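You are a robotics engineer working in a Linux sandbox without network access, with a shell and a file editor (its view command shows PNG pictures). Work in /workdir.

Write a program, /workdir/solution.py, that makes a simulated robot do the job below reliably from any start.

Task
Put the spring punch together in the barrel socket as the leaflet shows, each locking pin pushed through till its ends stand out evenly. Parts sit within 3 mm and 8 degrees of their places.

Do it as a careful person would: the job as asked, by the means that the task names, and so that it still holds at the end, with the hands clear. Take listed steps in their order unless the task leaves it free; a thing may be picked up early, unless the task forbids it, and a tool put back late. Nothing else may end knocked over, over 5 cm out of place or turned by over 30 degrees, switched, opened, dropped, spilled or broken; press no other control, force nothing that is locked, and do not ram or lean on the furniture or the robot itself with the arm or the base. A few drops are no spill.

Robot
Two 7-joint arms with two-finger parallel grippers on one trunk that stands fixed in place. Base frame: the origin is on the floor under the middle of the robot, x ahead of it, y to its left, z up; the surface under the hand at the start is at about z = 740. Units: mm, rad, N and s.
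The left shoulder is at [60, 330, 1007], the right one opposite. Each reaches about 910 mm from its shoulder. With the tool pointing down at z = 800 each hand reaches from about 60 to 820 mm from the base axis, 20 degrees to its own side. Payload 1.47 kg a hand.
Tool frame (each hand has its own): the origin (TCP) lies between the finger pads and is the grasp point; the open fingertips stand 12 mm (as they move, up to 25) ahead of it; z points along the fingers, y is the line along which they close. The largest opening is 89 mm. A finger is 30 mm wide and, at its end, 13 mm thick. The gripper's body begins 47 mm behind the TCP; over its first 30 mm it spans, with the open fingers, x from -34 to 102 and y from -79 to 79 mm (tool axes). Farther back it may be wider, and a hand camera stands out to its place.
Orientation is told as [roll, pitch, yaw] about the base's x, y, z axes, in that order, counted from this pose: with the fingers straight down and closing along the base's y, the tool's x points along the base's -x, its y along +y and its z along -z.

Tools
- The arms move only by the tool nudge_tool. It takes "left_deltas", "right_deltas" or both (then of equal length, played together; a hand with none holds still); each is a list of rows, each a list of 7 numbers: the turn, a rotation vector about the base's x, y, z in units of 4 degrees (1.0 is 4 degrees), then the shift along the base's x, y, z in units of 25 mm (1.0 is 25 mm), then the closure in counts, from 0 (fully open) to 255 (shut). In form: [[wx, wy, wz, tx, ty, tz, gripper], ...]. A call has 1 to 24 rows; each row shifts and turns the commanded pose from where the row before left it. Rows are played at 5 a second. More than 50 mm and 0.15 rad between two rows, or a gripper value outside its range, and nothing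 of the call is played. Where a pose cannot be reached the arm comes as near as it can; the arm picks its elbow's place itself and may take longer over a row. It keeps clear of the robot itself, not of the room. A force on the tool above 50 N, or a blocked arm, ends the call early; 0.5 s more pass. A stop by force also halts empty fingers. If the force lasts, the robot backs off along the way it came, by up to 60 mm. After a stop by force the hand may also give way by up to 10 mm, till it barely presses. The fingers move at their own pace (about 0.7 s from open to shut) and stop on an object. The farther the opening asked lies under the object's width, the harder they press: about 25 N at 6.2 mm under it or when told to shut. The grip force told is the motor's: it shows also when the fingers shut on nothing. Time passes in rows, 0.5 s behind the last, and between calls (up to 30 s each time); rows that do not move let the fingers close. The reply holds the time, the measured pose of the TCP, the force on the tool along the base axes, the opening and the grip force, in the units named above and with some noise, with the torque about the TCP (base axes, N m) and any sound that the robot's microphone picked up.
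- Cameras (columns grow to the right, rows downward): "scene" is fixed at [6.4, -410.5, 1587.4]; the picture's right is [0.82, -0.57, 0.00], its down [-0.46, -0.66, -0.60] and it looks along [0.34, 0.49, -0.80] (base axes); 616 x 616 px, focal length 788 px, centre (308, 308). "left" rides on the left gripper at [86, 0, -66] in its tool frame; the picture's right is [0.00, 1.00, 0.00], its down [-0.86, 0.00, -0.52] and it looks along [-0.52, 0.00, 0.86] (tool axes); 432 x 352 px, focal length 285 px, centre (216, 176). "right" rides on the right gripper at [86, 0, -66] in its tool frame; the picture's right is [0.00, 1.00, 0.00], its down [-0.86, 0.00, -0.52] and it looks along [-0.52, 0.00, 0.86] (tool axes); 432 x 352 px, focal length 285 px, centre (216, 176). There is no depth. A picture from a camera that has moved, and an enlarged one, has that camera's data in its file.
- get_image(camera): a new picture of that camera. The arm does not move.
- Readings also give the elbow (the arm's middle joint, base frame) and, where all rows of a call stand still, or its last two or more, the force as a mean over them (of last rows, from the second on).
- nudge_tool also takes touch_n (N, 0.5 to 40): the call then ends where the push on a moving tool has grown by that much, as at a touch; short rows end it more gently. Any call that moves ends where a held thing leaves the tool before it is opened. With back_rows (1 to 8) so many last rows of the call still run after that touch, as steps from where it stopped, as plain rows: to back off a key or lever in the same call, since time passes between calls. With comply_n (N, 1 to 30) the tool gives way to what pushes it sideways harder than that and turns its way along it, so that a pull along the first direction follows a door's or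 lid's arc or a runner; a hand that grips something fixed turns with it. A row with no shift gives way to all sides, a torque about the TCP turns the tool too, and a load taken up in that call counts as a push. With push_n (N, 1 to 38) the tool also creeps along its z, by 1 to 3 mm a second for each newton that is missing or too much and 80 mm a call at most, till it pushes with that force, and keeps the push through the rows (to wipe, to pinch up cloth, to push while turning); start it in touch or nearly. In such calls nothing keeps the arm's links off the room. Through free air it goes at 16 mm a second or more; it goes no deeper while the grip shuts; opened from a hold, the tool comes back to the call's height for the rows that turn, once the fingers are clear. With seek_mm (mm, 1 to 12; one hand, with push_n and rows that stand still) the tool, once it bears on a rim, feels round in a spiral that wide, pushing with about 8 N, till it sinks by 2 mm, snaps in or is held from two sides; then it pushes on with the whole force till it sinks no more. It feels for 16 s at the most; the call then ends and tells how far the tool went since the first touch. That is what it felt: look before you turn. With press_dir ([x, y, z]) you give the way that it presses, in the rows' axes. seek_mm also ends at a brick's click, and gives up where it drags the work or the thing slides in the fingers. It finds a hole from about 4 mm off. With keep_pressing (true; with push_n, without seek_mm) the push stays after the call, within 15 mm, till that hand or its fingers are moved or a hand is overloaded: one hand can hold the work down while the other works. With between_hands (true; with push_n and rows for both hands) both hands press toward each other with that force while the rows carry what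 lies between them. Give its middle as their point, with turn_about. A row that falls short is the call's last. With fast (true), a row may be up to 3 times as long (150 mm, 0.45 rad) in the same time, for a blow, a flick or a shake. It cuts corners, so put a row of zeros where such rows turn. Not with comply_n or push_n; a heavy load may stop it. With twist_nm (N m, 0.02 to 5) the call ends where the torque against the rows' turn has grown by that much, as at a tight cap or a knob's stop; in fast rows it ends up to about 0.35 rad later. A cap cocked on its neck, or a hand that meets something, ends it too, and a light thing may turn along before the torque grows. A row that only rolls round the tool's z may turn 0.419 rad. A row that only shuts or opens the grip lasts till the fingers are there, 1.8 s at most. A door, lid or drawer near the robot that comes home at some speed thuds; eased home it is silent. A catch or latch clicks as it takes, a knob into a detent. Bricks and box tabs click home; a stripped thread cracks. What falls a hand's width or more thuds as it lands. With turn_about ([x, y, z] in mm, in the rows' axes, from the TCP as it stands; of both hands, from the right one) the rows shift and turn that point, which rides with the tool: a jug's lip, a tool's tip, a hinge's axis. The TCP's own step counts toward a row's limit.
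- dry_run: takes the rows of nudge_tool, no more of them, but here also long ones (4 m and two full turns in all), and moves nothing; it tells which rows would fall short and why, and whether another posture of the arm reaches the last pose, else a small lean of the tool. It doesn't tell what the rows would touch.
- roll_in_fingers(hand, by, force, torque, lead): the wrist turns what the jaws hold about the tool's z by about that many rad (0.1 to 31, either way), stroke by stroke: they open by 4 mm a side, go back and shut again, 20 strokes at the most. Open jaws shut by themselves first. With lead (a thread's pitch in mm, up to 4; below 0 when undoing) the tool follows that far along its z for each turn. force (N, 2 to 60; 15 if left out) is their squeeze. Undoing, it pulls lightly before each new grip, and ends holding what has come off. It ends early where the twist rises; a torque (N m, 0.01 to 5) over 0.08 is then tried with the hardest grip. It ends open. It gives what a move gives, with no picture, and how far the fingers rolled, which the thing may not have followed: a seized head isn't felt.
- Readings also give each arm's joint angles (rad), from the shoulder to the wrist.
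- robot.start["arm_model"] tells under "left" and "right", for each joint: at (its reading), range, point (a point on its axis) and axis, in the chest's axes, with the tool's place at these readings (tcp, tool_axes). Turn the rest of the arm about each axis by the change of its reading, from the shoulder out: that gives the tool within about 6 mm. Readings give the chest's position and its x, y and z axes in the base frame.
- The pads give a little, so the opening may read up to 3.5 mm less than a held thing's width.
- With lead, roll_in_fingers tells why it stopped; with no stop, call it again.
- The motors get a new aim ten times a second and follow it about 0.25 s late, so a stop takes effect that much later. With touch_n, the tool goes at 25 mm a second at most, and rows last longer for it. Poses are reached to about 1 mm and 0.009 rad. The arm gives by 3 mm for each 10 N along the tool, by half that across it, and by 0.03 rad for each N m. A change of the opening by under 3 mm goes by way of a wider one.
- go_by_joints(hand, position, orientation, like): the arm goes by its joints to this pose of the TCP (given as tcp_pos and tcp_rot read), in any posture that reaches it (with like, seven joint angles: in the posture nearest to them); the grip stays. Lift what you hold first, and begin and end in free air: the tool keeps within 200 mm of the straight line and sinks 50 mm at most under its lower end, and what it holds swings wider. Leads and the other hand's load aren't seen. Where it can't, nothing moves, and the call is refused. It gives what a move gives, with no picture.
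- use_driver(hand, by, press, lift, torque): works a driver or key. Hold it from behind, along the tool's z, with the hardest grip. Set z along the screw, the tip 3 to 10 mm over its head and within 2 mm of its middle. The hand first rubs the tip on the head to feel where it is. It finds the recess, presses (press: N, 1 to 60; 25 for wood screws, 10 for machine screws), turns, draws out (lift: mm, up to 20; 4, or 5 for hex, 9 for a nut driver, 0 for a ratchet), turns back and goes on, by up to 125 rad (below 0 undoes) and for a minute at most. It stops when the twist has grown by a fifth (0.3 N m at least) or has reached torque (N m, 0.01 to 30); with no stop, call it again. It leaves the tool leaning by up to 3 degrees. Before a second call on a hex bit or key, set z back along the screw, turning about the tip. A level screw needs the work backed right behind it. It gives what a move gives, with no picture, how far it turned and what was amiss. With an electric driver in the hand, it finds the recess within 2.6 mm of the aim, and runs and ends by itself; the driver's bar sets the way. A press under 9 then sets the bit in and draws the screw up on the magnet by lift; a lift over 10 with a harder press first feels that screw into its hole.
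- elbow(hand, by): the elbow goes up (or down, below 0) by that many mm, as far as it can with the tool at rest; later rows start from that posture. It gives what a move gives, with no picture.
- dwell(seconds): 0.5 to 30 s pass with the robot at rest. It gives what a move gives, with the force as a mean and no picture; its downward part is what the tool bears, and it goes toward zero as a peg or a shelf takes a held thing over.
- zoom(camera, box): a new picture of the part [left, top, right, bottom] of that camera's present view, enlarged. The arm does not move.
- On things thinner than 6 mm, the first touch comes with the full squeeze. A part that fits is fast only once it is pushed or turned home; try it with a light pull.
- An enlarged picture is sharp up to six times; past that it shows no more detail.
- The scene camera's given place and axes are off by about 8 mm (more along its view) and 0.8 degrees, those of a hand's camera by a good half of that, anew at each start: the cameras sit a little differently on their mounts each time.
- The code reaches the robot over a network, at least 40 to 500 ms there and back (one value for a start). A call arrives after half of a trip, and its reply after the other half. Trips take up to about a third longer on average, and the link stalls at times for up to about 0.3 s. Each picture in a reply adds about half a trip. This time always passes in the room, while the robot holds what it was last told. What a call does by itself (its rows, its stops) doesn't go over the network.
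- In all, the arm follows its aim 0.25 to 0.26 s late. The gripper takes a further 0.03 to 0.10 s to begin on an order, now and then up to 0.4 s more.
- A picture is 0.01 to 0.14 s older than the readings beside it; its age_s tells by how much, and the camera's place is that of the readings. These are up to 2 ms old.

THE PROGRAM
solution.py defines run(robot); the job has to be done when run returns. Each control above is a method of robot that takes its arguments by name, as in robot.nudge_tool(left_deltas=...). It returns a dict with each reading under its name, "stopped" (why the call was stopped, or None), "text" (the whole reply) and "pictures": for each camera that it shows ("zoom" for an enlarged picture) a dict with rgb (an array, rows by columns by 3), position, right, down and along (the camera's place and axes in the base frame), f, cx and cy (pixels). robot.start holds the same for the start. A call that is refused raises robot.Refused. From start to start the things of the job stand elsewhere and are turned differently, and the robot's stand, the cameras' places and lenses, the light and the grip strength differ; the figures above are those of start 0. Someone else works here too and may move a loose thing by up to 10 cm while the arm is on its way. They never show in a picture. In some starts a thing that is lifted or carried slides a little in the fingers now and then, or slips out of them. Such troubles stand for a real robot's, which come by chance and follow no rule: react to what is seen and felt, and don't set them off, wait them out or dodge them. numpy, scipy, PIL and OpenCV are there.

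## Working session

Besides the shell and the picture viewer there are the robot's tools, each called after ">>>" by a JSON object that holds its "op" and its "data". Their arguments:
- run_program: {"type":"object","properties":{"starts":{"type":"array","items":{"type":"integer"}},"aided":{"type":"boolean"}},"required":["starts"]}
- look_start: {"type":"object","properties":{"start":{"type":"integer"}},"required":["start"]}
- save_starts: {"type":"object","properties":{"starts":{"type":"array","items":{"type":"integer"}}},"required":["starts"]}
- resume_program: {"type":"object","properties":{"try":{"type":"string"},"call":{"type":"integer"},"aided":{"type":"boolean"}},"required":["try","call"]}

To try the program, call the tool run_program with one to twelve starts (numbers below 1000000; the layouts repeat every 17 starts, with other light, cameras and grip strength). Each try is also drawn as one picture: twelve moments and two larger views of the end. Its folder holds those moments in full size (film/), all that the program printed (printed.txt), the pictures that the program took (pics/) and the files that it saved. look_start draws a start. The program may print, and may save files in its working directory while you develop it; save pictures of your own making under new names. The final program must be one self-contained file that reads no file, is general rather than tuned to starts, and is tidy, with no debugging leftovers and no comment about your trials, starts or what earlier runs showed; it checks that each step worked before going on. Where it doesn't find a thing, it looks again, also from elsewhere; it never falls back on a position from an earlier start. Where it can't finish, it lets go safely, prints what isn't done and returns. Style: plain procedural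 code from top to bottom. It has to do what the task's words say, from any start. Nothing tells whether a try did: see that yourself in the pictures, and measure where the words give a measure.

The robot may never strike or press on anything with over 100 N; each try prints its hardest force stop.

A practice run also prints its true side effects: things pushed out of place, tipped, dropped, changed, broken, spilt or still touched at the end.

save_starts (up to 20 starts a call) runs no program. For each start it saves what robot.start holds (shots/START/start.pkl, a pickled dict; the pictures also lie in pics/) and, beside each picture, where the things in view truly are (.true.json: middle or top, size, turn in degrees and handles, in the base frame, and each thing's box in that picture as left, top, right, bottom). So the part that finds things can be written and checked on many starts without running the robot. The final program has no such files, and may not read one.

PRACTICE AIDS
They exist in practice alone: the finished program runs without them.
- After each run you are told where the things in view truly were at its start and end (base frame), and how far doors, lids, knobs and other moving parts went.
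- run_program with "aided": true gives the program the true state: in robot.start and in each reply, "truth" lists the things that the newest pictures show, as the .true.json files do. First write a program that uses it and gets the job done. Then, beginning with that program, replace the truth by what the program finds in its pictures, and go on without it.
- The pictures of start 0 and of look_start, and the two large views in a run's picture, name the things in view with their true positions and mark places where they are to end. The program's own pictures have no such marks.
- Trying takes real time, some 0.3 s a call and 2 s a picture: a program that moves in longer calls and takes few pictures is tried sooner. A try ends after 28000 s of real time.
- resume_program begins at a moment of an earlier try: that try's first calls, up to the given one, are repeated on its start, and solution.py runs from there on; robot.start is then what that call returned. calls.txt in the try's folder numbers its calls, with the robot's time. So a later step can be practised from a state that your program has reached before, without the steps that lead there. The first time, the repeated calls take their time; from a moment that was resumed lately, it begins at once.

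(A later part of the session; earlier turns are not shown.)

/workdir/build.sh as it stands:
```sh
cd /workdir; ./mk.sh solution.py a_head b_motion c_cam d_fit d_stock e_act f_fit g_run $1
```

```bash
cd /workdir; ./build.sh; wc -l solution.py; awk 'length>120' solution.py | head; python3 -m pyflakes solution.py 2>&1 | head; ./py - <<'E'
import ast,re
s=open('/workdir/solution.py').read()
t=ast.parse(s)
names=[]
for n in t.body:
    if isinstance(n,(ast.FunctionDef,ast.ClassDef)): names.append(n.name)
    elif isinstance(n,ast.Assign):
        for x in ast.walk(n.targets[0]):
            if isinstance(x,ast.Name): names.append(x.id)
for n in names:
    if len(re.findall(r'\b'+n+r'\b',s))<2: print('unused',n)
E
cat src/b_motion.py
```

```text
1941 solution.py
python3.13: No module named pyflakes
# ---------------------------------------------------------------- the arms

def arm_chain(hand, joints):
    """Points on the joints, their axes, the TCP and the tool's axes at these joint angles."""
    model = cell.model[hand]
    rotation, shift = np.eye(3), cell.chest
    points, axes = [], []
    for point, axis, angle in zip(model["point"], model["axis"], joints - model["at"]):
        points.append(rotation @ point + shift)
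        axes.append(rotation @ axis)
        rotation = rotation @ turn(axis * angle)
        shift = points[-1] - rotation @ point
    return np.array(points), np.array(axes), rotation @ model["tcp"] + shift, rotation @ model["tool_axes"].T


def shoulder(hand):
    return cell.chest + cell.model[hand]["point"][0]


def joints_now(hand):
    return np.array(cell.reading[hand + "_joint angles"])


def pose_now(hand):
    """The TCP and tool axes, from the joint readings: these are finer than the pose readings."""
    return arm_chain(hand, joints_now(hand))[2:]


def solve_arm(hand, place, axes, joints):
    """Joint angles near the given ones that reach the pose, or None."""
    for _ in range(40):
        points, joint_axes, tcp, tool = arm_chain(hand, joints)
        error = np.concatenate([(place - tcp) / 300, turn_vector(axes @ tool.T)])
        size = np.linalg.norm(error)
        if size < 0.002:
            return joints
        jacobian = np.hstack([np.cross(joint_axes, tcp - points) / 300, joint_axes]).T
        joints = joints + jacobian.T @ np.linalg.solve(jacobian @ jacobian.T + 0.002 * np.eye(6),
                                                       error * min(1, 0.4 / size))
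    return None


def within_limits(hand, joints, margin):
    """Whether the joints keep this margin from their stops, and the wrist from being stretched straight."""
    low, high = cell.model[hand]["range"].T
    return joints is not None and all((joints > low + margin) & (joints < high - margin)) and joints[5] > 3 * margin


def posture_for(hand, place, axes):
    """An elbow-up posture that reaches the pose with room to spare, or None."""
    bearing = -SIDE[hand] * azimuth(place - 250 * axes[:, 2] - shoulder(hand))
    yaw, tilt = yaw_and_tilt(axes)
    joints = np.array([bearing, -0.3, 0, 2.1, 0, 1.3, SIDE[hand] * yaw + bearing - np.pi])
    joints = solve_arm(hand, place, axes, joints)
    if joints is None:
        return None
    joints[6] = wrap(joints[6])
    return joints if within_limits(hand, joints, 0.08) and joints[3] > 0.8 else None


# ---------------------------------------------------------------- clearance

def box(middle, axes, size):
    return Record(middle=np.asarray(middle, float), axes=axes, half=np.array(size) / 2, round=False)


def rod(start, end, radius):
    length = np.linalg.norm(end - start)
    return Record(middle=(start + end) / 2, axes=axes_along(unit(end - start)),
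                  half=np.array([radius, radius, length / 2]), round=True)


def distance_to(solid, points):
    local = np.abs((points - solid.middle) @ solid.axes)
    if solid.round:
        beyond = np.column_stack([np.hypot(local[:, 0], local[:, 1]), local[:, 2]]) - solid.half[1:]
    else:
        beyond = local - solid.half
    return np.linalg.norm(np.maximum(beyond, 0), axis=1) + np.minimum(beyond.max(axis=1), 0)


def box_skin(x, y, z, spacing):
    """Points on the faces of a box given by its three ranges."""
    lines = [np.linspace(*span, int(np.ceil(abs(span[1] - span[0]) / spacing)) + 1) for span in (x, y, z)]
    grid = np.stack(np.meshgrid(*lines, indexing="ij"), axis=-1)
    outside = np.ones(grid.shape[:3], bool)
    outside[1:-1, 1:-1, 1:-1] = False
    return grid[outside]


HAND_BODY = np.vstack([box_skin(*spans, 10) for spans in [
    ((-28, 28), (-50, 50), (-65, -39)), ((-34, 34), (-53, 53), (-110, -65)),
    ((-40, 40), (-53, 53), (-200, -110)), ((-8, 8), (-86, 86), (-86, -41)),
    ((70, 105), (-14, 14), (-100, -62)), ((35, 80), (-5, 5), (-128, -92)),
    ((-58, -32), (-18, 18), (-120, -79))]])


def fingertip_reach(opening):
    """How far the fingertips stand ahead of the TCP: the fingers swing on links 55 mm long."""
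    return np.sqrt(55 ** 2 - (opening / 2 - 9) ** 2) - 30


def finger_points(opening):
    tip, inner = fingertip_reach(opening), opening / 2
    finger = np.vstack([box_skin((-16, 16), (inner, inner + 6.5), (tip - 9, tip), 4),
                        box_skin((-16, 16), (inner, inner + 13.5), (tip - 40, tip - 9), 6),
                        box_skin((-15, 15), (inner + 2, inner + 29), (-40, tip - 42), 9)])
    return np.vstack([finger, finger * [1, -1, 1]])


FINGER_SWEEP = np.vstack([finger_points(opening) for opening in (0, 30, 60, WIDE_OPEN)])


def part_solids(part):
    radius, length = SIZE[part.kind]
    foot, top = part.middle - part.axis * length / 2, part.middle + part.axis * length / 2
    if part.kind != "plunger":
        return [rod(foot, top, radius)]
    shoulder = foot + part.axis * POINT_LENGTH
    return [rod(shoulder, top, radius), rod(foot, shoulder, 3)]


def part_points(part):
    ring = np.array([heading(angle) for angle in np.arange(8) * np.pi / 4])
    return np.vstack([solid.middle + (ring * solid.half[0] + level * Z) @ solid.axes.T
                      for solid in part_solids(part)
                      for level in np.linspace(-1, 1, int(solid.half[2] / 5) + 2) * solid.half[2]])


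def arm_spine(hand, joints):
    """Points along the forearm and the wrist; these links are 55 mm thick around them."""
    points, axes, tcp, tool = arm_chain(hand, joints)
    forearm = np.linspace(points[3], points[4], 9)
    return np.vstack([forearm, np.linspace(points[4], tcp - 215 * tool[:, 2], 3)])


def arm_solids(hand):
    points, _, tcp, tool = arm_chain(hand, joints_now(hand))
    return [rod(points[3], points[4], 65), rod(points[4], tcp - 215 * tool[:, 2], 65),
            box(tcp + tool @ [23, 0, -150], tool, (164, 172, 222)), box(tcp - 7 * tool[:, 2], tool, (34, 130, 66))]


def obstacles(without=()):
    """All solids on the bench, other than the given parts."""
    solids = [solid for group in cell.fixtures.values() for solid in group]
    return solids + [solid for part in cell.loose + cell.fitted if not any(part is skip for skip in without)
                     for solid in part_solids(part)]


def gap(points, solids):
    """The least distance from these points to the solids; far ones count as 60 mm."""
    low, high = points.min(axis=0) - 60, points.max(axis=0) + 60
    least = 60.0
    for solid in solids:
        extent = np.abs(solid.axes) @ solid.half
        if np.all(solid.middle + extent > low) and np.all(solid.middle - extent < high):
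            least = min(least, distance_to(solid, points).min())
    return least


def clearance(hand, place, axes, joints, tool_points, solids):
    """The least distance of the arm, the hand and the given points in tool axes from solids and bench."""
    points = place + np.vstack([HAND_BODY, tool_points]) @ axes.T
    spine = arm_spine(hand, joints)
    links = min(min(distance_to(solid, spine).min() for solid in solids), spine[:, 2].min() - cell.bench) - 65
    other_arm = np.linalg.norm((spine - shoulder(OTHER[hand]))[:, :2], axis=1).min() - 215
    return min(gap(points, solids), points[:, 2].min() - cell.bench, links, other_arm)


def carried_points(hand):
    """The fingers as they stand and what they hold, in tool axes."""
    fingers = finger_points(min(grip_width(hand), WIDE_OPEN))
    return fingers if cell.held[hand] is None else np.vstack([fingers, part_points(cell.held[hand])])


# ---------------------------------------------------------------- moving

def poses_between(start, goal, spin, pace):
    """Poses from start to goal, at most pace mm apart, that yaw by spin on the way."""
    yaw, tilt = yaw_and_tilt(start[1])
    lean = yaw_and_tilt(goal[1])[1] - tilt
    count = max(np.linalg.norm(goal[0] - start[0]) / pace, np.hypot(spin, np.linalg.norm(lean)) / 0.13)
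    count = max(1, int(np.ceil(count)))
    return [(start[0] + share * (goal[0] - start[0]), turn(tilt + share * lean) @ tool_axes(yaw + share * spin))
            for share in np.arange(1, count + 1) / count]


def shortest_spin(start_axes, goal_axes):
    return wrap(yaw_and_tilt(goal_axes)[0] - yaw_and_tilt(start_axes)[0])


def grip_width(hand):
    return cell.reading[hand + "_grip_width"]


def has_grip(hand, kind):
    """Whether the fingers stand as far apart as a part of this kind is thick."""
    return -3.5 < grip_width(hand) - 2 * SIZE[kind][0] < 2.5


def rest(seconds=0.5):
    """Let the arms come to rest, and read them anew."""
    cell.reading = cell.robot.dwell(seconds=seconds)


def play(hand, poses, **options):
    """Lead the commanded pose through these poses. True if a touch that was asked for ended it."""
    rows, (place, axes) = [], cell.aim[hand]
    for next_place, next_axes in poses:
        rows.append([*(turn_vector(next_axes @ axes.T) / np.radians(4)), *((next_place - place) / 25),
                     cell.closure[hand]])
        place, axes = next_place, next_axes
    for first in range(0, len(rows), 24):
        chunk = np.array(rows[first:first + 24]).tolist()
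        cell.reading = cell.robot.nudge_tool(**{hand + "_deltas": chunk}, **options)
        reason = cell.reading["stopped"]
        if cell.held[hand] is not None and not has_grip(hand, cell.held[hand].kind):
            reason = "the %s slipped out of the fingers" % cell.held[hand].kind
        if reason:
            cell.aim[hand] = pose_now(hand)
            if "as much as was asked" in reason:
                return True
            raise Setback(reason)
    cell.aim[hand] = (place, axes)
    return False


def slide(hand, place, axes=None, pace=30.0, **options):
    """Go straight to a pose. True if a touch ended the move."""
    axes = cell.aim[hand][1] if axes is None else axes
    spin = shortest_spin(cell.aim[hand][1], axes)
    return play(hand, poses_between(cell.aim[hand], (place, axes), spin, pace), **options)


def settle(hand, place, axes, tolerance=0.8, tries=5):
    """Go to a nearby pose and take out what the joints' play leaves of the error."""
    for _ in range(tries):
        rest()
        tcp, tool = pose_now(hand)
        if np.linalg.norm(place - tcp) < tolerance and np.linalg.norm(turn_vector(axes @ tool.T)) < 0.01:
            return
        cell.aim[hand] = (tcp, tool)
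        slide(hand, place, axes, pace=15.0)


def creep(hand, place, axes, way, stride, pace, force=3.0):
    """Go the last stretch to a pose in strides, each making good the error of the last. True at a touch.

    A touch counts only at a slow pace; after one at a faster pace the stride is tried on slowly."""
    count = int(np.ceil(np.linalg.norm(way) / stride))
    for left in range(count - 1, -1, -1):
        cell.aim[hand] = pose_now(hand)
        if all(slide(hand, place - way * left / count, axes, speed, touch_n=force)
               for speed in [pace] + [1.5] * (pace > 1.5)):
            return True
    return False


def set_opening(hand, opening):
    """Open the fingers so wide, or with 0 shut them."""
    closure = SHUT if opening == 0 else float(np.clip((88.9 - opening) / 0.35, 0, SHUT))
    if closure != cell.closure[hand]:
        cell.closure[hand] = closure
        play(hand, [cell.aim[hand]] * 2)


def make_fist(hand):
    """Shut the empty fingers, to push with them."""
    set_opening(hand, 0)
    if grip_width(hand) > 2:
        raise Setback("the fingers have shut on something")


def route_is_clear(hand, poses, margin):
    """Whether the arm can follow these poses and keep the margin, or as much of it as the two ends allow."""
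    postures = [joints_now(hand)]
    for place, axes in poses:
        postures.append(solve_arm(hand, place, axes, postures[-1]))
        if not within_limits(hand, postures[-1], 0.02):
            return False
    points, solids = carried_points(hand), obstacles() + arm_solids(OTHER[hand])
    ends = cell.aim[hand], poses[-1]
    rooms = [clearance(hand, *end, joints, points, solids) for end, joints in zip(ends, (postures[0], postures[-1]))]

    def needed(place):
        return min(margin, *(room - 1 + np.linalg.norm((place - end[0])[:2]) / 10 for room, end in zip(rooms, ends)))
    return rooms[1] > 1 and all(clearance(hand, place, axes, joints, points, solids) >= needed(place)
                                for (place, axes), joints in zip(poses, postures[1:]))


def at_level(place, level):
    return np.array([*place[:2], level])


def find_route(hand, place, axes, margin):
    """The lowest clear way to a pose: straight, or up, across and down, if need be by a detour.

    A held part that has to climb is carried low till it is near the goal."""
    start, goal, laden = cell.aim[hand], (place, axes), cell.held[hand] is not None
    pace = 30.0 if laden else 45.0
    spin = shortest_spin(start[1], axes)
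    wanted = posture_for(hand, place, axes)
    if wanted is not None:
        spin += 2 * np.pi * np.round((SIDE[hand] * (wanted[6] - joints_now(hand)[6]) - spin) / (2 * np.pi))
    poses = poses_between(start, goal, spin, pace)
    across = at_level(place - start[0], 0)
    ways = [(place - 100 * unit(across), level, 0) for level in np.arange(start[0][2], place[2] - 20, 25)
            if laden and np.linalg.norm(across) > 130]
    if not ways and route_is_clear(hand, poses, margin + 4):
        return poses
    ways += [(place, max(start[0][2], place[2]) + lift, detour)
             for detour in (0, 90, -70) for lift in (0, 25, 50, 80, 120, 170, 230)]
    outward = unit(at_level(start[0] + across / 2 - shoulder(hand), 0))
    halfway, first_spin = poses[(len(poses) - 1) // 2][1], spin * ((len(poses) + 1) // 2) / len(poses)
    for near, level, detour in ways:
        up, over = at_level(start[0], level), at_level(near, level)
        midway = (up + over) / 2 + detour * outward
        corners = [start, (up, start[1]), (midway, halfway), (over, axes), (near, axes), goal]
        poses = []
        for leg, leg_spin in enumerate((0, first_spin, spin - first_spin, 0, 0)):
            if leg in (1, 2) or np.linalg.norm(corners[leg + 1][0] - corners[leg][0]) > 1:
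                poses += poses[-1:] * (leg != 2) + poses_between(*corners[leg:leg + 2], leg_spin, pace)
        if route_is_clear(hand, poses, margin):
            return poses
    return None


def hop(hand, place, yaw):
    """Swing the hand, high over everything, to an upright pose in the elbow-up posture."""
    posture = posture_for(hand, place, tool_axes(yaw))
    if posture is not None:
        cell.reading = cell.robot.go_by_joints(hand=hand, position=place.tolist(), orientation=[0, 0, wrap(yaw)],
                                               like=posture.tolist())
        cell.aim[hand] = pose_now(hand)


def high_over(hand, place):
    """A point at the height of free air, toward this place but at an easy distance from the shoulder."""
    outward = (np.maximum(place, [260, -np.inf, 0]) - shoulder(hand)) * [1, 1, 0]
    return shoulder(hand) * [1, 1, 0] + unit(outward) * np.clip(np.linalg.norm(outward), 340, 520) + FREE_AIR * Z


def rise(hand):
    """Take the empty hand up into free air; straight up, if no way is known to be clear."""
    place, axes = cell.aim[hand]
    poses = find_route(hand, high_over(hand, place - 250 * axes[:, 2]), tool_axes(yaw_and_tilt(axes)[0]), 4)
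    if poses is None:
        slide(hand, np.array([*place[:2], FREE_AIR]), touch_n=15)
    else:
        play(hand, poses)


def travel(hand, place, axes, margin=8.0, afresh=False):
    """Take the hand to a pose by a clear way; afresh, or if there is none, an empty one starts from free air."""
    cell.retreat[hand] = None
    poses = None if afresh or is_parked(hand) else find_route(hand, place, axes, margin)
    if poses is None and cell.held[hand] is None:
        if is_parked(hand):
            park(OTHER[hand])
        else:
            rise(hand)
        hop(hand, high_over(hand, place - 250 * axes[:, 2]), yaw_and_tilt(axes)[0])
        poses = find_route(hand, place, axes, margin)
    if poses is None:
        raise NoWay("no clear way for the %s hand" % hand)
    play(hand, poses)
    if np.linalg.norm(pose_now(hand)[0] - place) > 12:
        cell.aim[hand] = pose_now(hand)
        raise NoWay("the %s hand fell short" % hand)


def room_at(hand, place, axes, solids):
    """The clearance of arm and hand, without the fingers, at a pose; below 0 where it is out of reach."""
    joints = posture_for(hand, place, axes) if (place - 250 * axes[:, 2])[0] > 70 else None
    return -1.0 if joints is None else clearance(hand, place, axes, joints, np.zeros((0, 3)), solids)


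def strain(hand, place, axes):
    """How awkward a pose is for this hand; with the wrist close to the shoulder, the elbow would swing far back."""
    wrist, yaw = place - 250 * axes[:, 2] - shoulder(hand), yaw_and_tilt(axes)[0]
    reach, winding = np.hypot(*wrist[:2]), wrap(SIDE[hand] * (yaw - azimuth(wrist)) - np.pi)
    return (((reach - 400) / 200) ** 2 + max(0, 300 - reach, 150 - wrist[0]) / 30 + max(0, abs(winding) - 2.3) * 3
            + 0.3 * abs(wrap(yaw - yaw_and_tilt(cell.aim[hand][1])[0])))


def parking_place(hand):
    return np.array([340.0, SIDE[hand] * 560.0, FREE_AIR])


def is_parked(hand):
    return np.linalg.norm(pose_now(hand)[0] - parking_place(hand)) < 15


def park(hand):
    """Take the empty hand up and out of the way, to its own side."""
    cell.retreat[hand] = None
    if not is_parked(hand):
        rise(hand)
        hop(hand, parking_place(hand), SIDE[hand] * 1.6)
```

```bash
cd /workdir; cat src/d_fit.py; cat src/z_dev.py
```

```text
# ---------------------------------------------------------------- what the pixels are made of

def ramp(values, low, high):
    return np.clip((values - low) / (high - low), 0, 1)


def develop(view):
    """Give a picture its tones: how much lighter, bluer and greener than the bench's wood each pixel is."""
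    red, green, blue = np.moveaxis(np.log(view.rgb.astype(np.float32) + 10), 2, 0)
    tones = np.dstack([(red + green + blue) / 3, blue - red, green - (red + blue) / 2])
    lit = cv2.blur(tones, (5, 5))[::4, ::4].reshape(-1, 3)
    lit = lit[lit[:, 0] >= np.percentile(lit[:, 0], 30)]
    wood = np.median(lit[lit[:, 1] <= np.percentile(lit[:, 1], 25)], axis=0)
    for _ in range(3):
        wood = np.median(lit[np.abs(lit[:, 1] - wood[1]) < 0.08], axis=0)
    view.tones, view.hidden = tones - wood, np.zeros(red.shape, np.float32)
    for finger in np.split(finger_points(view.opening), 2):
        hide(view, view.tcp + finger @ view.tool.T)
    return view


def likeness(tones, shade):
    """How much these tones look like steel, brass and so on."""
    light, blue, green = tones[..., 0], tones[..., 1], ramp(tones[..., 2], -0.03, 0.05)
    grey = ramp(blue, 0.03, 0.38)
    return {"grey": lambda: grey, "wood": lambda: 1 - grey, "green": lambda: grey * green, "ungreen": lambda: 1 - green,
            "steel": lambda: grey * (1 - green) * ramp(light, -0.7, 0.05),
            "black": lambda: grey * (1 - green) * ramp(light, 0.2, -0.3),
            "coil": lambda: np.maximum(ramp(blue, -0.08, 0.25), ramp(light, -0.5, -1.1)) * (1 - green),
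            "wire": lambda: blue - 1.2 * light,
            "paper": lambda: grey * (1 + ramp(light, 0.2, 0.6)) / 2 - 0.5,
            "brass": lambda: ramp(blue, -0.15, -0.45), "pine": lambda: ramp(blue, 0.0, -0.12),
            "dim": lambda: -light, "light": lambda: light, "blue": lambda: 2 * blue}[shade]()


def hide(view, points):
    """Leave out of account what lies behind the hull of these points."""
    points = points[(points - view.place) @ view.axes[2] > 15]
    if len(points) > 2:
        cv2.fillConvexPoly(view.hidden, cv2.convexHull(project(view, points).astype(np.int32)), 1.0)


def sample(picture, pixels, outside=0.0):
    pixels = (pixels - 0.5).astype(np.float32)
    return cv2.remap(picture, pixels[..., 0], pixels[..., 1], cv2.INTER_LINEAR,
                     borderMode=cv2.BORDER_CONSTANT, borderValue=outside)


# ---------------------------------------------------------------- outlines
# An outline is a list of edges: the shade inside, points, and there the ways out of the shape and along it.

def arc_edge(shade, centre, axis, toward, radius, span=np.pi):
    """An arc round the axis that reaches by span to both sides of the way toward."""
    angles = np.linspace(-span, span, int(span * 8) + 1)[:-1, None] + 1 / 8
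    across = unit(np.cross(axis, toward))
    out = np.cos(angles) * np.cross(across, axis) + np.sin(angles) * across
    return shade, centre + radius * out, out, np.cross(axis, out)


def line_edge(shade, start, end, out, count=12):
    points = start + (end - start) * ((np.arange(count)[:, None] + 1) / (count + 1))
    return shade, points, np.tile(out, (count, 1)), np.tile(unit(end - start), (count, 1))


def box_outline(shade, foot, axis, size, eye):
    """The silhouette of a level box with this middle of its foot: each side shows its lower or upper edge."""
    edges = []
    for out, depth, width in ((axis, *size[:2]), (np.cross(Z, axis), size[1], size[0])):
        for way in (out, -out):
            middle, half = foot + way * depth / 2, np.cross(Z, way) * width / 2
            middle = middle + size[2] * Z * ((eye - middle) @ way < 0)
            edges.append(line_edge(shade, middle - half, middle + half, way))
    return edges


def socket_outline(foot, axis, eye):
    return (box_outline("grey", foot, axis, PLATE, eye)
            + box_outline("ungreen", foot + PLATE[2] * Z, axis, BLOCK, eye))


def rest_outline(foot, axis, eye):
    return box_outline("black", foot, axis, REST, eye)


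def stand_outline(foot, axis, eye):
    step = box_outline("pine", foot - 28 * axis, axis, STAND_STEP, eye)
    block = box_outline("pine", foot + 60 * axis, axis, STAND_BLOCK, eye)
    return step[1:] + block[:1] + block[2:] + [arc_edge("dim", foot - 58 * axis + STAND[2] * Z, Z, X, 13)]


def leaflet_outline(foot, axis, eye):
    corners = foot - axis * LEAFLET[0] / 2, foot + axis * LEAFLET[0] / 2
    up = LEAFLET[1] * np.cross(Z, axis) + LEAFLET[2] * Z
    return [line_edge("paper", *corners, -up), line_edge("paper", corners[0], corners[0] + up / 2, -axis),
            line_edge("paper", corners[1], corners[1] + up / 2, axis)]


def rod_outline(shade, start, end, radius, eye, polished):
    """The flanks and the two ends of a rod; a polished one that lies shows grey only where it mirrors the room."""
    axis = unit(end - start)
    facing = unit(np.cross(np.cross(axis, eye - start), axis))
    span = 0.95 if polished else np.pi / 2
    across = np.cross(axis, unit(facing + polished * Z))
    lit = np.cross(across, axis)
    edges = [line_edge(shade, start + radius * way, end + radius * way, side * across)
             for side in (1, -1) for way in [np.cos(span) * lit + side * np.sin(span) * across]]
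    for tip, out in ((start, -axis), (end, axis)):
        shown = (eye - tip) @ out > 0
        shade, points, _, along = arc_edge(shade, tip, axis, -lit if shown else lit, radius, min(span, 1.2))
        edges.append((shade, points, np.tile(out, (len(points), 1)), along))
    return edges


def mouth_edge(shade, part, bore, radius, toward, span):
    """An arc of the rim where a part's cross hole, running this way, meets a face of this radius."""
    shade, rim, out, along = arc_edge(shade, top_of(part) - HOLE_DEPTH[part.kind] * part.axis, bore, toward, 3.5, span)
    sideways = (rim - part.middle) @ np.cross(part.axis, bore)
    return shade, rim + np.sqrt(radius ** 2 - sideways[:, None] ** 2) * bore, out, along


def hole_outlines(part, angle, eye):
    """A cross hole at this bearing: its near mouth and, inside a barrel, where the bench shows through the far wall."""
    radius, ray = SIZE[part.kind][0], top_of(part) - eye
    bore = heading(angle) * np.sign(heading(angle) @ ray)
    near = [mouth_edge("blue", part, -bore, radius, part.axis, np.pi)]
    far = [mouth_edge("wood", part, bore, BARREL_INSIDE, -ray, 0.9), mouth_edge("wood", part, bore, radius, ray, 0.9)]
    return [near, far] if part.kind == "barrel" else [near]


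def groove_outline(barrel, eye):
    """The two sides of the fine groove that runs round the barrel near its drilled end."""
    shade, points, _, along = arc_edge("light", top_of(barrel) - GROOVE_DEPTH * barrel.axis, barrel.axis,
                                       eye - barrel.middle, SIZE["barrel"][0], 0.8)
    return [(shade, points, np.tile(side * barrel.axis, (len(points), 1)), along) for side in (1, -1)]


def shade_of(kind, upright):
    """What a part looks like; the bench shows through a spring that lies, and only its wire is dark."""
    return "wire" if SHADE[kind] == "coil" and not upright else SHADE[kind]


def part_outline(part, eye, upright=None):
    """What shows of a part; the flanks of a polished one that stands mirror the wood, and don't."""
    upright = stands(part) if upright is None else upright
    (radius, length), shade, top = SIZE[part.kind], shade_of(part.kind, upright), top_of(part)
    if part.kind in DRILLED and upright:
        return [arc_edge(shade, top - CHAMFER[part.kind] * part.axis, part.axis, X, radius)]
    if part.kind == "plunger":
        neck = top - (length - POINT_LENGTH) * part.axis
        return (rod_outline(shade, top, neck, radius, eye, True)[:3]
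                + rod_outline(shade, neck, neck - (POINT_LENGTH - 8) * part.axis, 3, eye, True)[:2])
    in_stand = part.kind == "return spring" and upright
    sunk = in_stand * max(0, cell.bench + STAND[2] - CHAMFER[part.kind] - (top[2] - length))
    return rod_outline(shade, top - CHAMFER[part.kind] * part.axis,
                       top - (length - sunk - CHAMFER[part.kind]) * part.axis, radius, eye, shade == "steel")


# ---------------------------------------------------------------- fitting outlines to pictures

OFFSETS = np.linspace(-1.5, 1.5, 49)


def trace(outline, view):
    """The outline in the picture: its pixels, the ways out there, and the pixels that a mm takes."""
    points, out, along = (np.vstack([edge[column] for edge in outline]) for column in (1, 2, 3))
    pixels = project(view, points)
    normals = unit(project(view, points + 0.1 * along) - pixels)[:, ::-1] * [1, -1]
    normals *= np.sign(np.sum((project(view, points + 0.1 * out) - pixels) * normals, axis=1, keepdims=True))
    return pixels, normals, view.focal / np.maximum((points - view.place) @ view.axes[2], 10)


def edge_strengths(outline, view, reach):
    """How much the shade falls at each of the OFFSETS times reach across the outline, and what is in sight."""
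    pixels, normals, scale = trace(outline, view)
    places = pixels[:, None] + normals[:, None] * (scale[:, None] * OFFSETS * reach)[..., None]
    cuts = np.cumsum([len(edge[1]) for edge in outline])[:-1]
    tones = np.split(sample(view.tones, places), cuts)
    shades = np.vstack([likeness(piece, edge[0]) for edge, piece in zip(outline, tones)])
    if outline[0][0] in ("coil", "wire"):
        shades = np.minimum(np.maximum.accumulate(shades, 1), np.maximum.accumulate(shades[:, ::-1], 1)[:, ::-1])
    blur = max(2.0, 12.8 / (scale.mean() * reach))
    falls = -ndimage.gaussian_filter1d(shades, blur, axis=1, order=1, mode="nearest") * blur * 2.5
    clear = ndimage.minimum_filter1d(sample(view.hidden, places, 1.0) < 0.01, 2 * int(blur) + 3, axis=1)
    return np.maximum(falls, 0) * clear, clear, pixels, normals / scale[:, None]


def support(outline_for, views, slack=1.5):
    """How well the two best pictures bear out the weaker half of an outline, from 0 to about 1."""
    scores = []
    for view in views:
        falls, clear = edge_strengths(outline_for(view), view, 3 * slack)[:2]
        strengths = np.sort(np.where(clear[:, 24], falls[:, 19:30].max(axis=1), 0.08))
        scores.append(strengths[:len(strengths) // 2].mean() * (clear[:, 24].mean() > 0.25))
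    return np.sqrt(max(scores) * sorted(scores)[-2:][0])


def fit(model, views, guess, spread, reaches):
    """The values, within about their spread of the guess, at which the model's outline lies on the edges.

    model(values, view) gives the outline; reaches tell how far from it, in mm, each round looks."""
    spread = np.asarray(spread, float)
    moves = np.diag(spread)[spread > 0]
    known = np.zeros(len(moves))
    for reach in reaches:
        values = guess + known @ moves
        edges, slopes = [], []
        for view in views:
            falls, _, pixels, across = edge_strengths(model(values, view), view, reach)
            edges.append(falls)
            slopes.append(np.column_stack([np.sum((project(view, np.vstack([edge[1] for edge in model(
                values + 1e-3 * move, view)])) - pixels) * across, axis=1) * 1e3 / reach for move in moves]))
        edges, slopes = np.vstack(edges), np.vstack(slopes)
        step = np.zeros(len(moves))
        if reach > 2.5:
            trials = np.random.default_rng(0).normal(size=(1500, len(moves)))
            trials *= np.minimum(1, 0.6 / (np.abs(slopes).max(axis=0) + 1e-9)) * np.linspace(0, 1, 1500)[:, None]
            index = np.clip(np.round(trials @ slopes.T * 16 + 24), 0, 48).astype(int)
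            votes = edges[np.arange(len(edges)), index].sum(axis=1)
            step = trials[np.argmax(votes * (1 - 0.01 * np.sum((known + trials) ** 2, axis=1)))]
        for window in (0.3, 0.2, 0.2, 0.15):
            near = edges ** 2 * np.exp(-0.5 * ((OFFSETS - (slopes @ step)[:, None]) / window) ** 2)
            strength = near.sum(axis=1) + 1e-9
            weight = np.sqrt(np.minimum(strength, 2)) * 3
            step = np.linalg.solve(slopes.T @ (slopes * weight[:, None]) + np.eye(len(moves)),
                                   slopes.T @ (weight * (near @ OFFSETS) / strength) - known)
        known = known + step
    return guess + known @ moves


def refit(part, views, shift, twist, reaches):
    """The part, shifted and turned by about so much along and round the base's axes to suit the pictures."""
    def posed(values):
        rotation, pivot = turn(values[3:]), top_of(part) if is_tall(part) else part.middle
        return moved(part, rotation, pivot + values[:3] - rotation @ pivot)
    return posed(fit(lambda values, view: part_outline(posed(values), view.place, stands(part)), views,
                     np.zeros(6), [*shift, *twist], reaches))


def mean_strength(outline, view, slack):
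    return edge_strengths(outline, view, 3 * slack)[0][:, 19:30].max(axis=1).mean()


def seen(part, views, slack=1.5):
    """How well the pictures show the part in this pose."""
    return support(lambda view: part_outline(part, view.place), views, slack)


def find_bore(part, views):
    """The direction of an upright part's cross hole, or None where the pictures do not show it."""
    tops = [refit(part, [view], (1.5, 1.5, 0), (0, 0, 0), (4, 2, 1.2)) for view in views]
    angles = np.radians(np.arange(0, 180, 3))
    facing = np.array([[abs(unit((view.place - part.middle) * [1, 1, 0]) @ heading(angle)) for angle in angles]
                       for view in views])
    strengths = [[max(support(lambda view: outline, [view], 0.8) for outline in hole_outlines(top, angle, view.place))
                  for angle in angles] for top, view in zip(tops, views)]
    weights = np.maximum(facing - 0.55, 0)
    scores = (weights * strengths).sum(axis=0) / (weights.sum(axis=0) + 0.02)
    if scores.max() < max(0.1, 2 * np.roll(scores, -scores.argmax())[7:-6].max()):
        return None
    best = facing[:, scores.argmax()].argmax()

    def model(values, view):
        shifted = moved(tops[best], np.eye(3), [*values[:2], 0])
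        return sum(hole_outlines(shifted, values[2], view.place), part_outline(shifted, view.place))
    return heading(fit(model, [views[best]], np.array([0, 0, angles[scores.argmax()]]), (1, 1, 0.1), (2, 1.2))[2])




# ================================================================ DEV: records and comparisons with the truth
import pickle, time, traceback, sys
np.set_printoptions(precision=1, suppress=True, linewidth=200)
NAMES = {"drilled barrel": "barrel", "return spring": "return spring", "pointed plunger": "plunger",
         "locking pin": "pin", "outer spring": "outer spring", "brass collar": "collar"}
DEV = Record(seen=0, ms=0, n=0, truth=[], calls=0, log=None, scores=[], t0=time.process_time())
_G = globals()


def log(*a):
    if DEV.log is None: DEV.log = open("log.txt", "w")
    print("[%d t%.0f v%d]" % (DEV.calls, cell.reading["time_s"], DEV.n), *a, file=DEV.log, flush=True)


class Spy:
    def __init__(self, robot):
        self.r, self.start, self.Refused = robot, robot.start, robot.Refused
    def __getattr__(self, name):
        def call(**kw):
            r = getattr(self.r, name)(**kw)
            DEV.calls += 1
            if r.get("truth") is not None: DEV.truth = r["truth"]
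            if r.get("stopped") and "as much as was asked" not in r["stopped"]: log("   STOP", r["stopped"][:110])
            if "left_joint angles" in r:
                if not hasattr(DEV, "j"): DEV.j = open("joints.txt", "w")
                f = sys._getframe(1); names = []
                while f and len(names) < 9: names.append(f.f_code.co_name); f = f.f_back
                print(DEV.calls, name, "<".join(names), *[v for h in HANDS for v in (*r[h + "_joint angles"], *r[h + "_elbow"])], file=DEV.j, flush=True)
            for l in r["text"].split("\n"):
                if any(w in l.lower() for w in ("sound", "heard", "thud", "click", "short", "lean")): log("   NOTE", l[:200])
            return r
        return call


def versus(part):
    c = [t for t in DEV.truth if NAMES.get(t["name"]) == part.kind]
    if not c: return "%s at %s (no truth)" % (part.kind, part.middle)
    t = min(c, key=lambda t: np.linalg.norm(part.middle - t["centre"]))
    s = "%s at %s err %s tilt %.0f/%s" % (part.kind, part.middle, part.middle - t["centre"], np.degrees(np.arccos(min(1, abs(part.axis[2])))), t["tilt"])
    if part.bore is not None: s += " bore err %.1f" % np.degrees(wrap(azimuth(part.bore) - np.radians(t["yaw"]), np.pi))
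    if part.kind == "pin": s += " yaw err %.1f" % np.degrees(wrap(azimuth(part.axis) - np.radians(t["yaw"]), np.pi))
    elif not stands(part): s += " yaw err %.1f" % np.degrees(wrap(azimuth(part.axis) - np.radians(t["yaw"] - 90)))
    return s


def after(name):
    def deco(f):
        inner = _G[name]
        def outer(*a, **k):
            try:
                r = inner(*a, **k)
            except Setback as e:
                if name in ("examine", "last_look"): log("  ", name, "FAILED", versus(a[-1]), DEV.scores[-1:], getattr(DEV, "ms", 0))
                raise
            f(r, *a, **k)
            return r
        _G[name] = outer
    return deco


@after("take_view")
def _(view, hand, target, width):
    DEV.n += 1
    f = sys._getframe(); names = []
    while f: names.append(f.f_code.co_name); f = f.f_back
    tag = next((n for n in names if n in ("overview", "examine", "last_look", "seeming_sag", "bore_light", "find_pin", "is_in_place", "get_bearings")), "view")
    d = {k: v for k, v in vars(view).items() if k not in ("tones", "hidden")}
    d["rgb"] = cv2.imencode(".png", view.rgb, [cv2.IMWRITE_PNG_COMPRESSION, 1])[1]
    d.update(tag=tag, truth=DEV.truth, held=cell.held[hand] and dict(vars(cell.held[hand])), call=DEV.calls, target=target,
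             socket=getattr(cell, "socket", None), line=getattr(cell, "line", None), corner=cell.corner, mount=dict(cell.mount),
             fitted=[dict(vars(p)) for p in cell.fitted], loose=[dict(vars(p)) for p in cell.loose])
    pickle.dump(d, open("v%03d_%s.pkl" % (DEV.n, tag.replace("_", "")), "wb"))
    if tag == "overview":
        DEV.all = getattr(DEV, "all", {}); DEV.all.update({(t["name"], tuple(t["centre"])): t for t in DEV.truth})


@after("support")
def _(r, *a, **k): DEV.scores = DEV.scores[-3:] + [round(float(r), 2)]
@after("mean_strength")
def _(r, *a, **k): DEV.ms = round(float(r), 2)
@after("seen")
def _(r, *a, **k): DEV.seen = round(float(r), 2)
@after("find_part")
def _(r, views, kind):
    DEV.truth = list(DEV.all.values())
    log("   stock", kind + " NONE" if r is None else versus(r), r and "%.2f" % seen(r, views))
@after("take_stock")
def _(r, views): log("  stock done", r, len(views), list(cell.fixtures), "cpu %.0f" % (time.process_time() - DEV.t0))
@after("survey")
def _(r): DEV.all = {}
@after("get_bearings")
def _(r): DEV.all = {}; dump()
@after("calibrate")
def _(r, views, give, reaches): log("  calibrate", len(views), "%.2f" % r, cell.socket, "%.2f" % np.degrees(cell.line), *[(m * [1, 1, 1, 1e3, 1e3, 1e3]) for m in cell.mount.values()])
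@after("examine")
def _(r, part): log("   examine", versus(part), DEV.seen)
@after("last_look")
def _(r, hand, part): log("   last look", hand, versus(part), DEV.ms)
@after("seeming_sag")
def _(r, hand): log("   sag", r, versus(in_room(hand)))
@after("pick_up")
def _(r, grip, goals): log("   picked", grip.hand, grip.part.kind, cell.held[grip.hand].middle, cell.held[grip.hand].axis * 57.3, "yaw %.0f" % np.degrees(yaw_and_tilt(pose_now(grip.hand)[1])[0]), "w", grip_width(grip.hand))
@after("set_down")
def _(r, hand, place, axes): log("   set down", cell.loose[-1].kind, cell.loose[-1].middle)
@after("creep")
def _(r, hand, place, *a, **k):
    if r: log("    touch", "short by", place - pose_now(hand)[0], cell.reading[hand + "_force"], cell.held[hand] and in_room(hand).middle)
@after("lower_in")
def _(r, hand, axes, mouth): log("   lower_in", r, mouth, in_room(hand).middle)
@after("bore_light")
def _(r): log("   bore light %.2f" % r)
@after("is_in_place")
def _(r, part): log("  in place", r, versus(part), DEV.seen, DEV.scores[-1:], "off axis", part.middle - on_axis(level_of(part)))
@after("shove")
def _(r, part): log("   shoved", versus(part))
@after("twist")
def _(r, part, angle): log("   twisted %.0f" % np.degrees(angle))


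def dump():
    pickle.dump({k: v for k, v in vars(cell).items() if k not in ("robot", "reading", "inland")}, open("cell_%03d.pkl" % DEV.calls, "wb"))


_persist = persist
def persist(task, *arguments):
    def wrapped(*a):
        log("==", task.__name__, *[STEPS[n][0] for n in a], "again" * bool(cell.attempt), "cpu %.0f" % (time.process_time() - DEV.t0))
        dump()
        try:
            return task(*a)
        except Exception as e:
            log("SETBACK" if isinstance(e, Setback) else "ERROR " + traceback.format_exc(), e, "|", " < ".join(f.name for f in traceback.extract_tb(e.__traceback__)[::-1] if f.name not in ("outer", "wrapped")))
            dump()
            raise
    return _persist(wrapped, *arguments)


DROPS = {"barrel": .4, "return spring": .8, "plunger": .6, "pin": .25, "outer spring": .7, "collar": .5}
_play, _dropped = play, set()
def play(hand, poses, **options):
    """practice only: let parts fall on the way to the socket"""
    held = cell.held[hand]
    if DROPS and held is not None and sys._getframe(1).f_code.co_name == "travel" and len(poses) > 2 and sys._getframe(3).f_code.co_name.startswith("fit_") and len(cell.fitted) not in _dropped:
        _dropped.add(len(cell.fitted))
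        rng = np.random.default_rng(int(cell.reading["time_s"] * 10))
        if rng.random() < DROPS[held.kind]:
            k = int(rng.uniform(0.0, 0.65) * len(poses)) + 1
            rows, (place, axes) = [], cell.aim[hand]
            for i, (p, A) in enumerate(poses[:k + 1]):
                rows.append([*(turn_vector(A @ axes.T) / np.radians(4)), *((p - place) / 25), 255 if i < k - 1 else (88.9 - 2 * SIZE[held.kind][0] - 8) / 0.35]); place, axes = p, A
            for f in range(0, len(rows), 24): cell.reading = cell.robot.nudge_tool(**{hand + "_deltas": np.array(rows[f:f + 24]).tolist()})
            log("   DROP", held.kind, in_room(hand).middle)
            rest(1.5); cell.aim[hand] = pose_now(hand); cell.held[hand] = None; cell.closure[hand] = rows[-1][6]
            raise Setback("dropped on purpose: " + held.kind)
    return _play(hand, poses, **options)


_run = run
def run(robot):
    _run(Spy(robot))
    log("end", "cpu %.0f" % (time.process_time() - DEV.t0))
```

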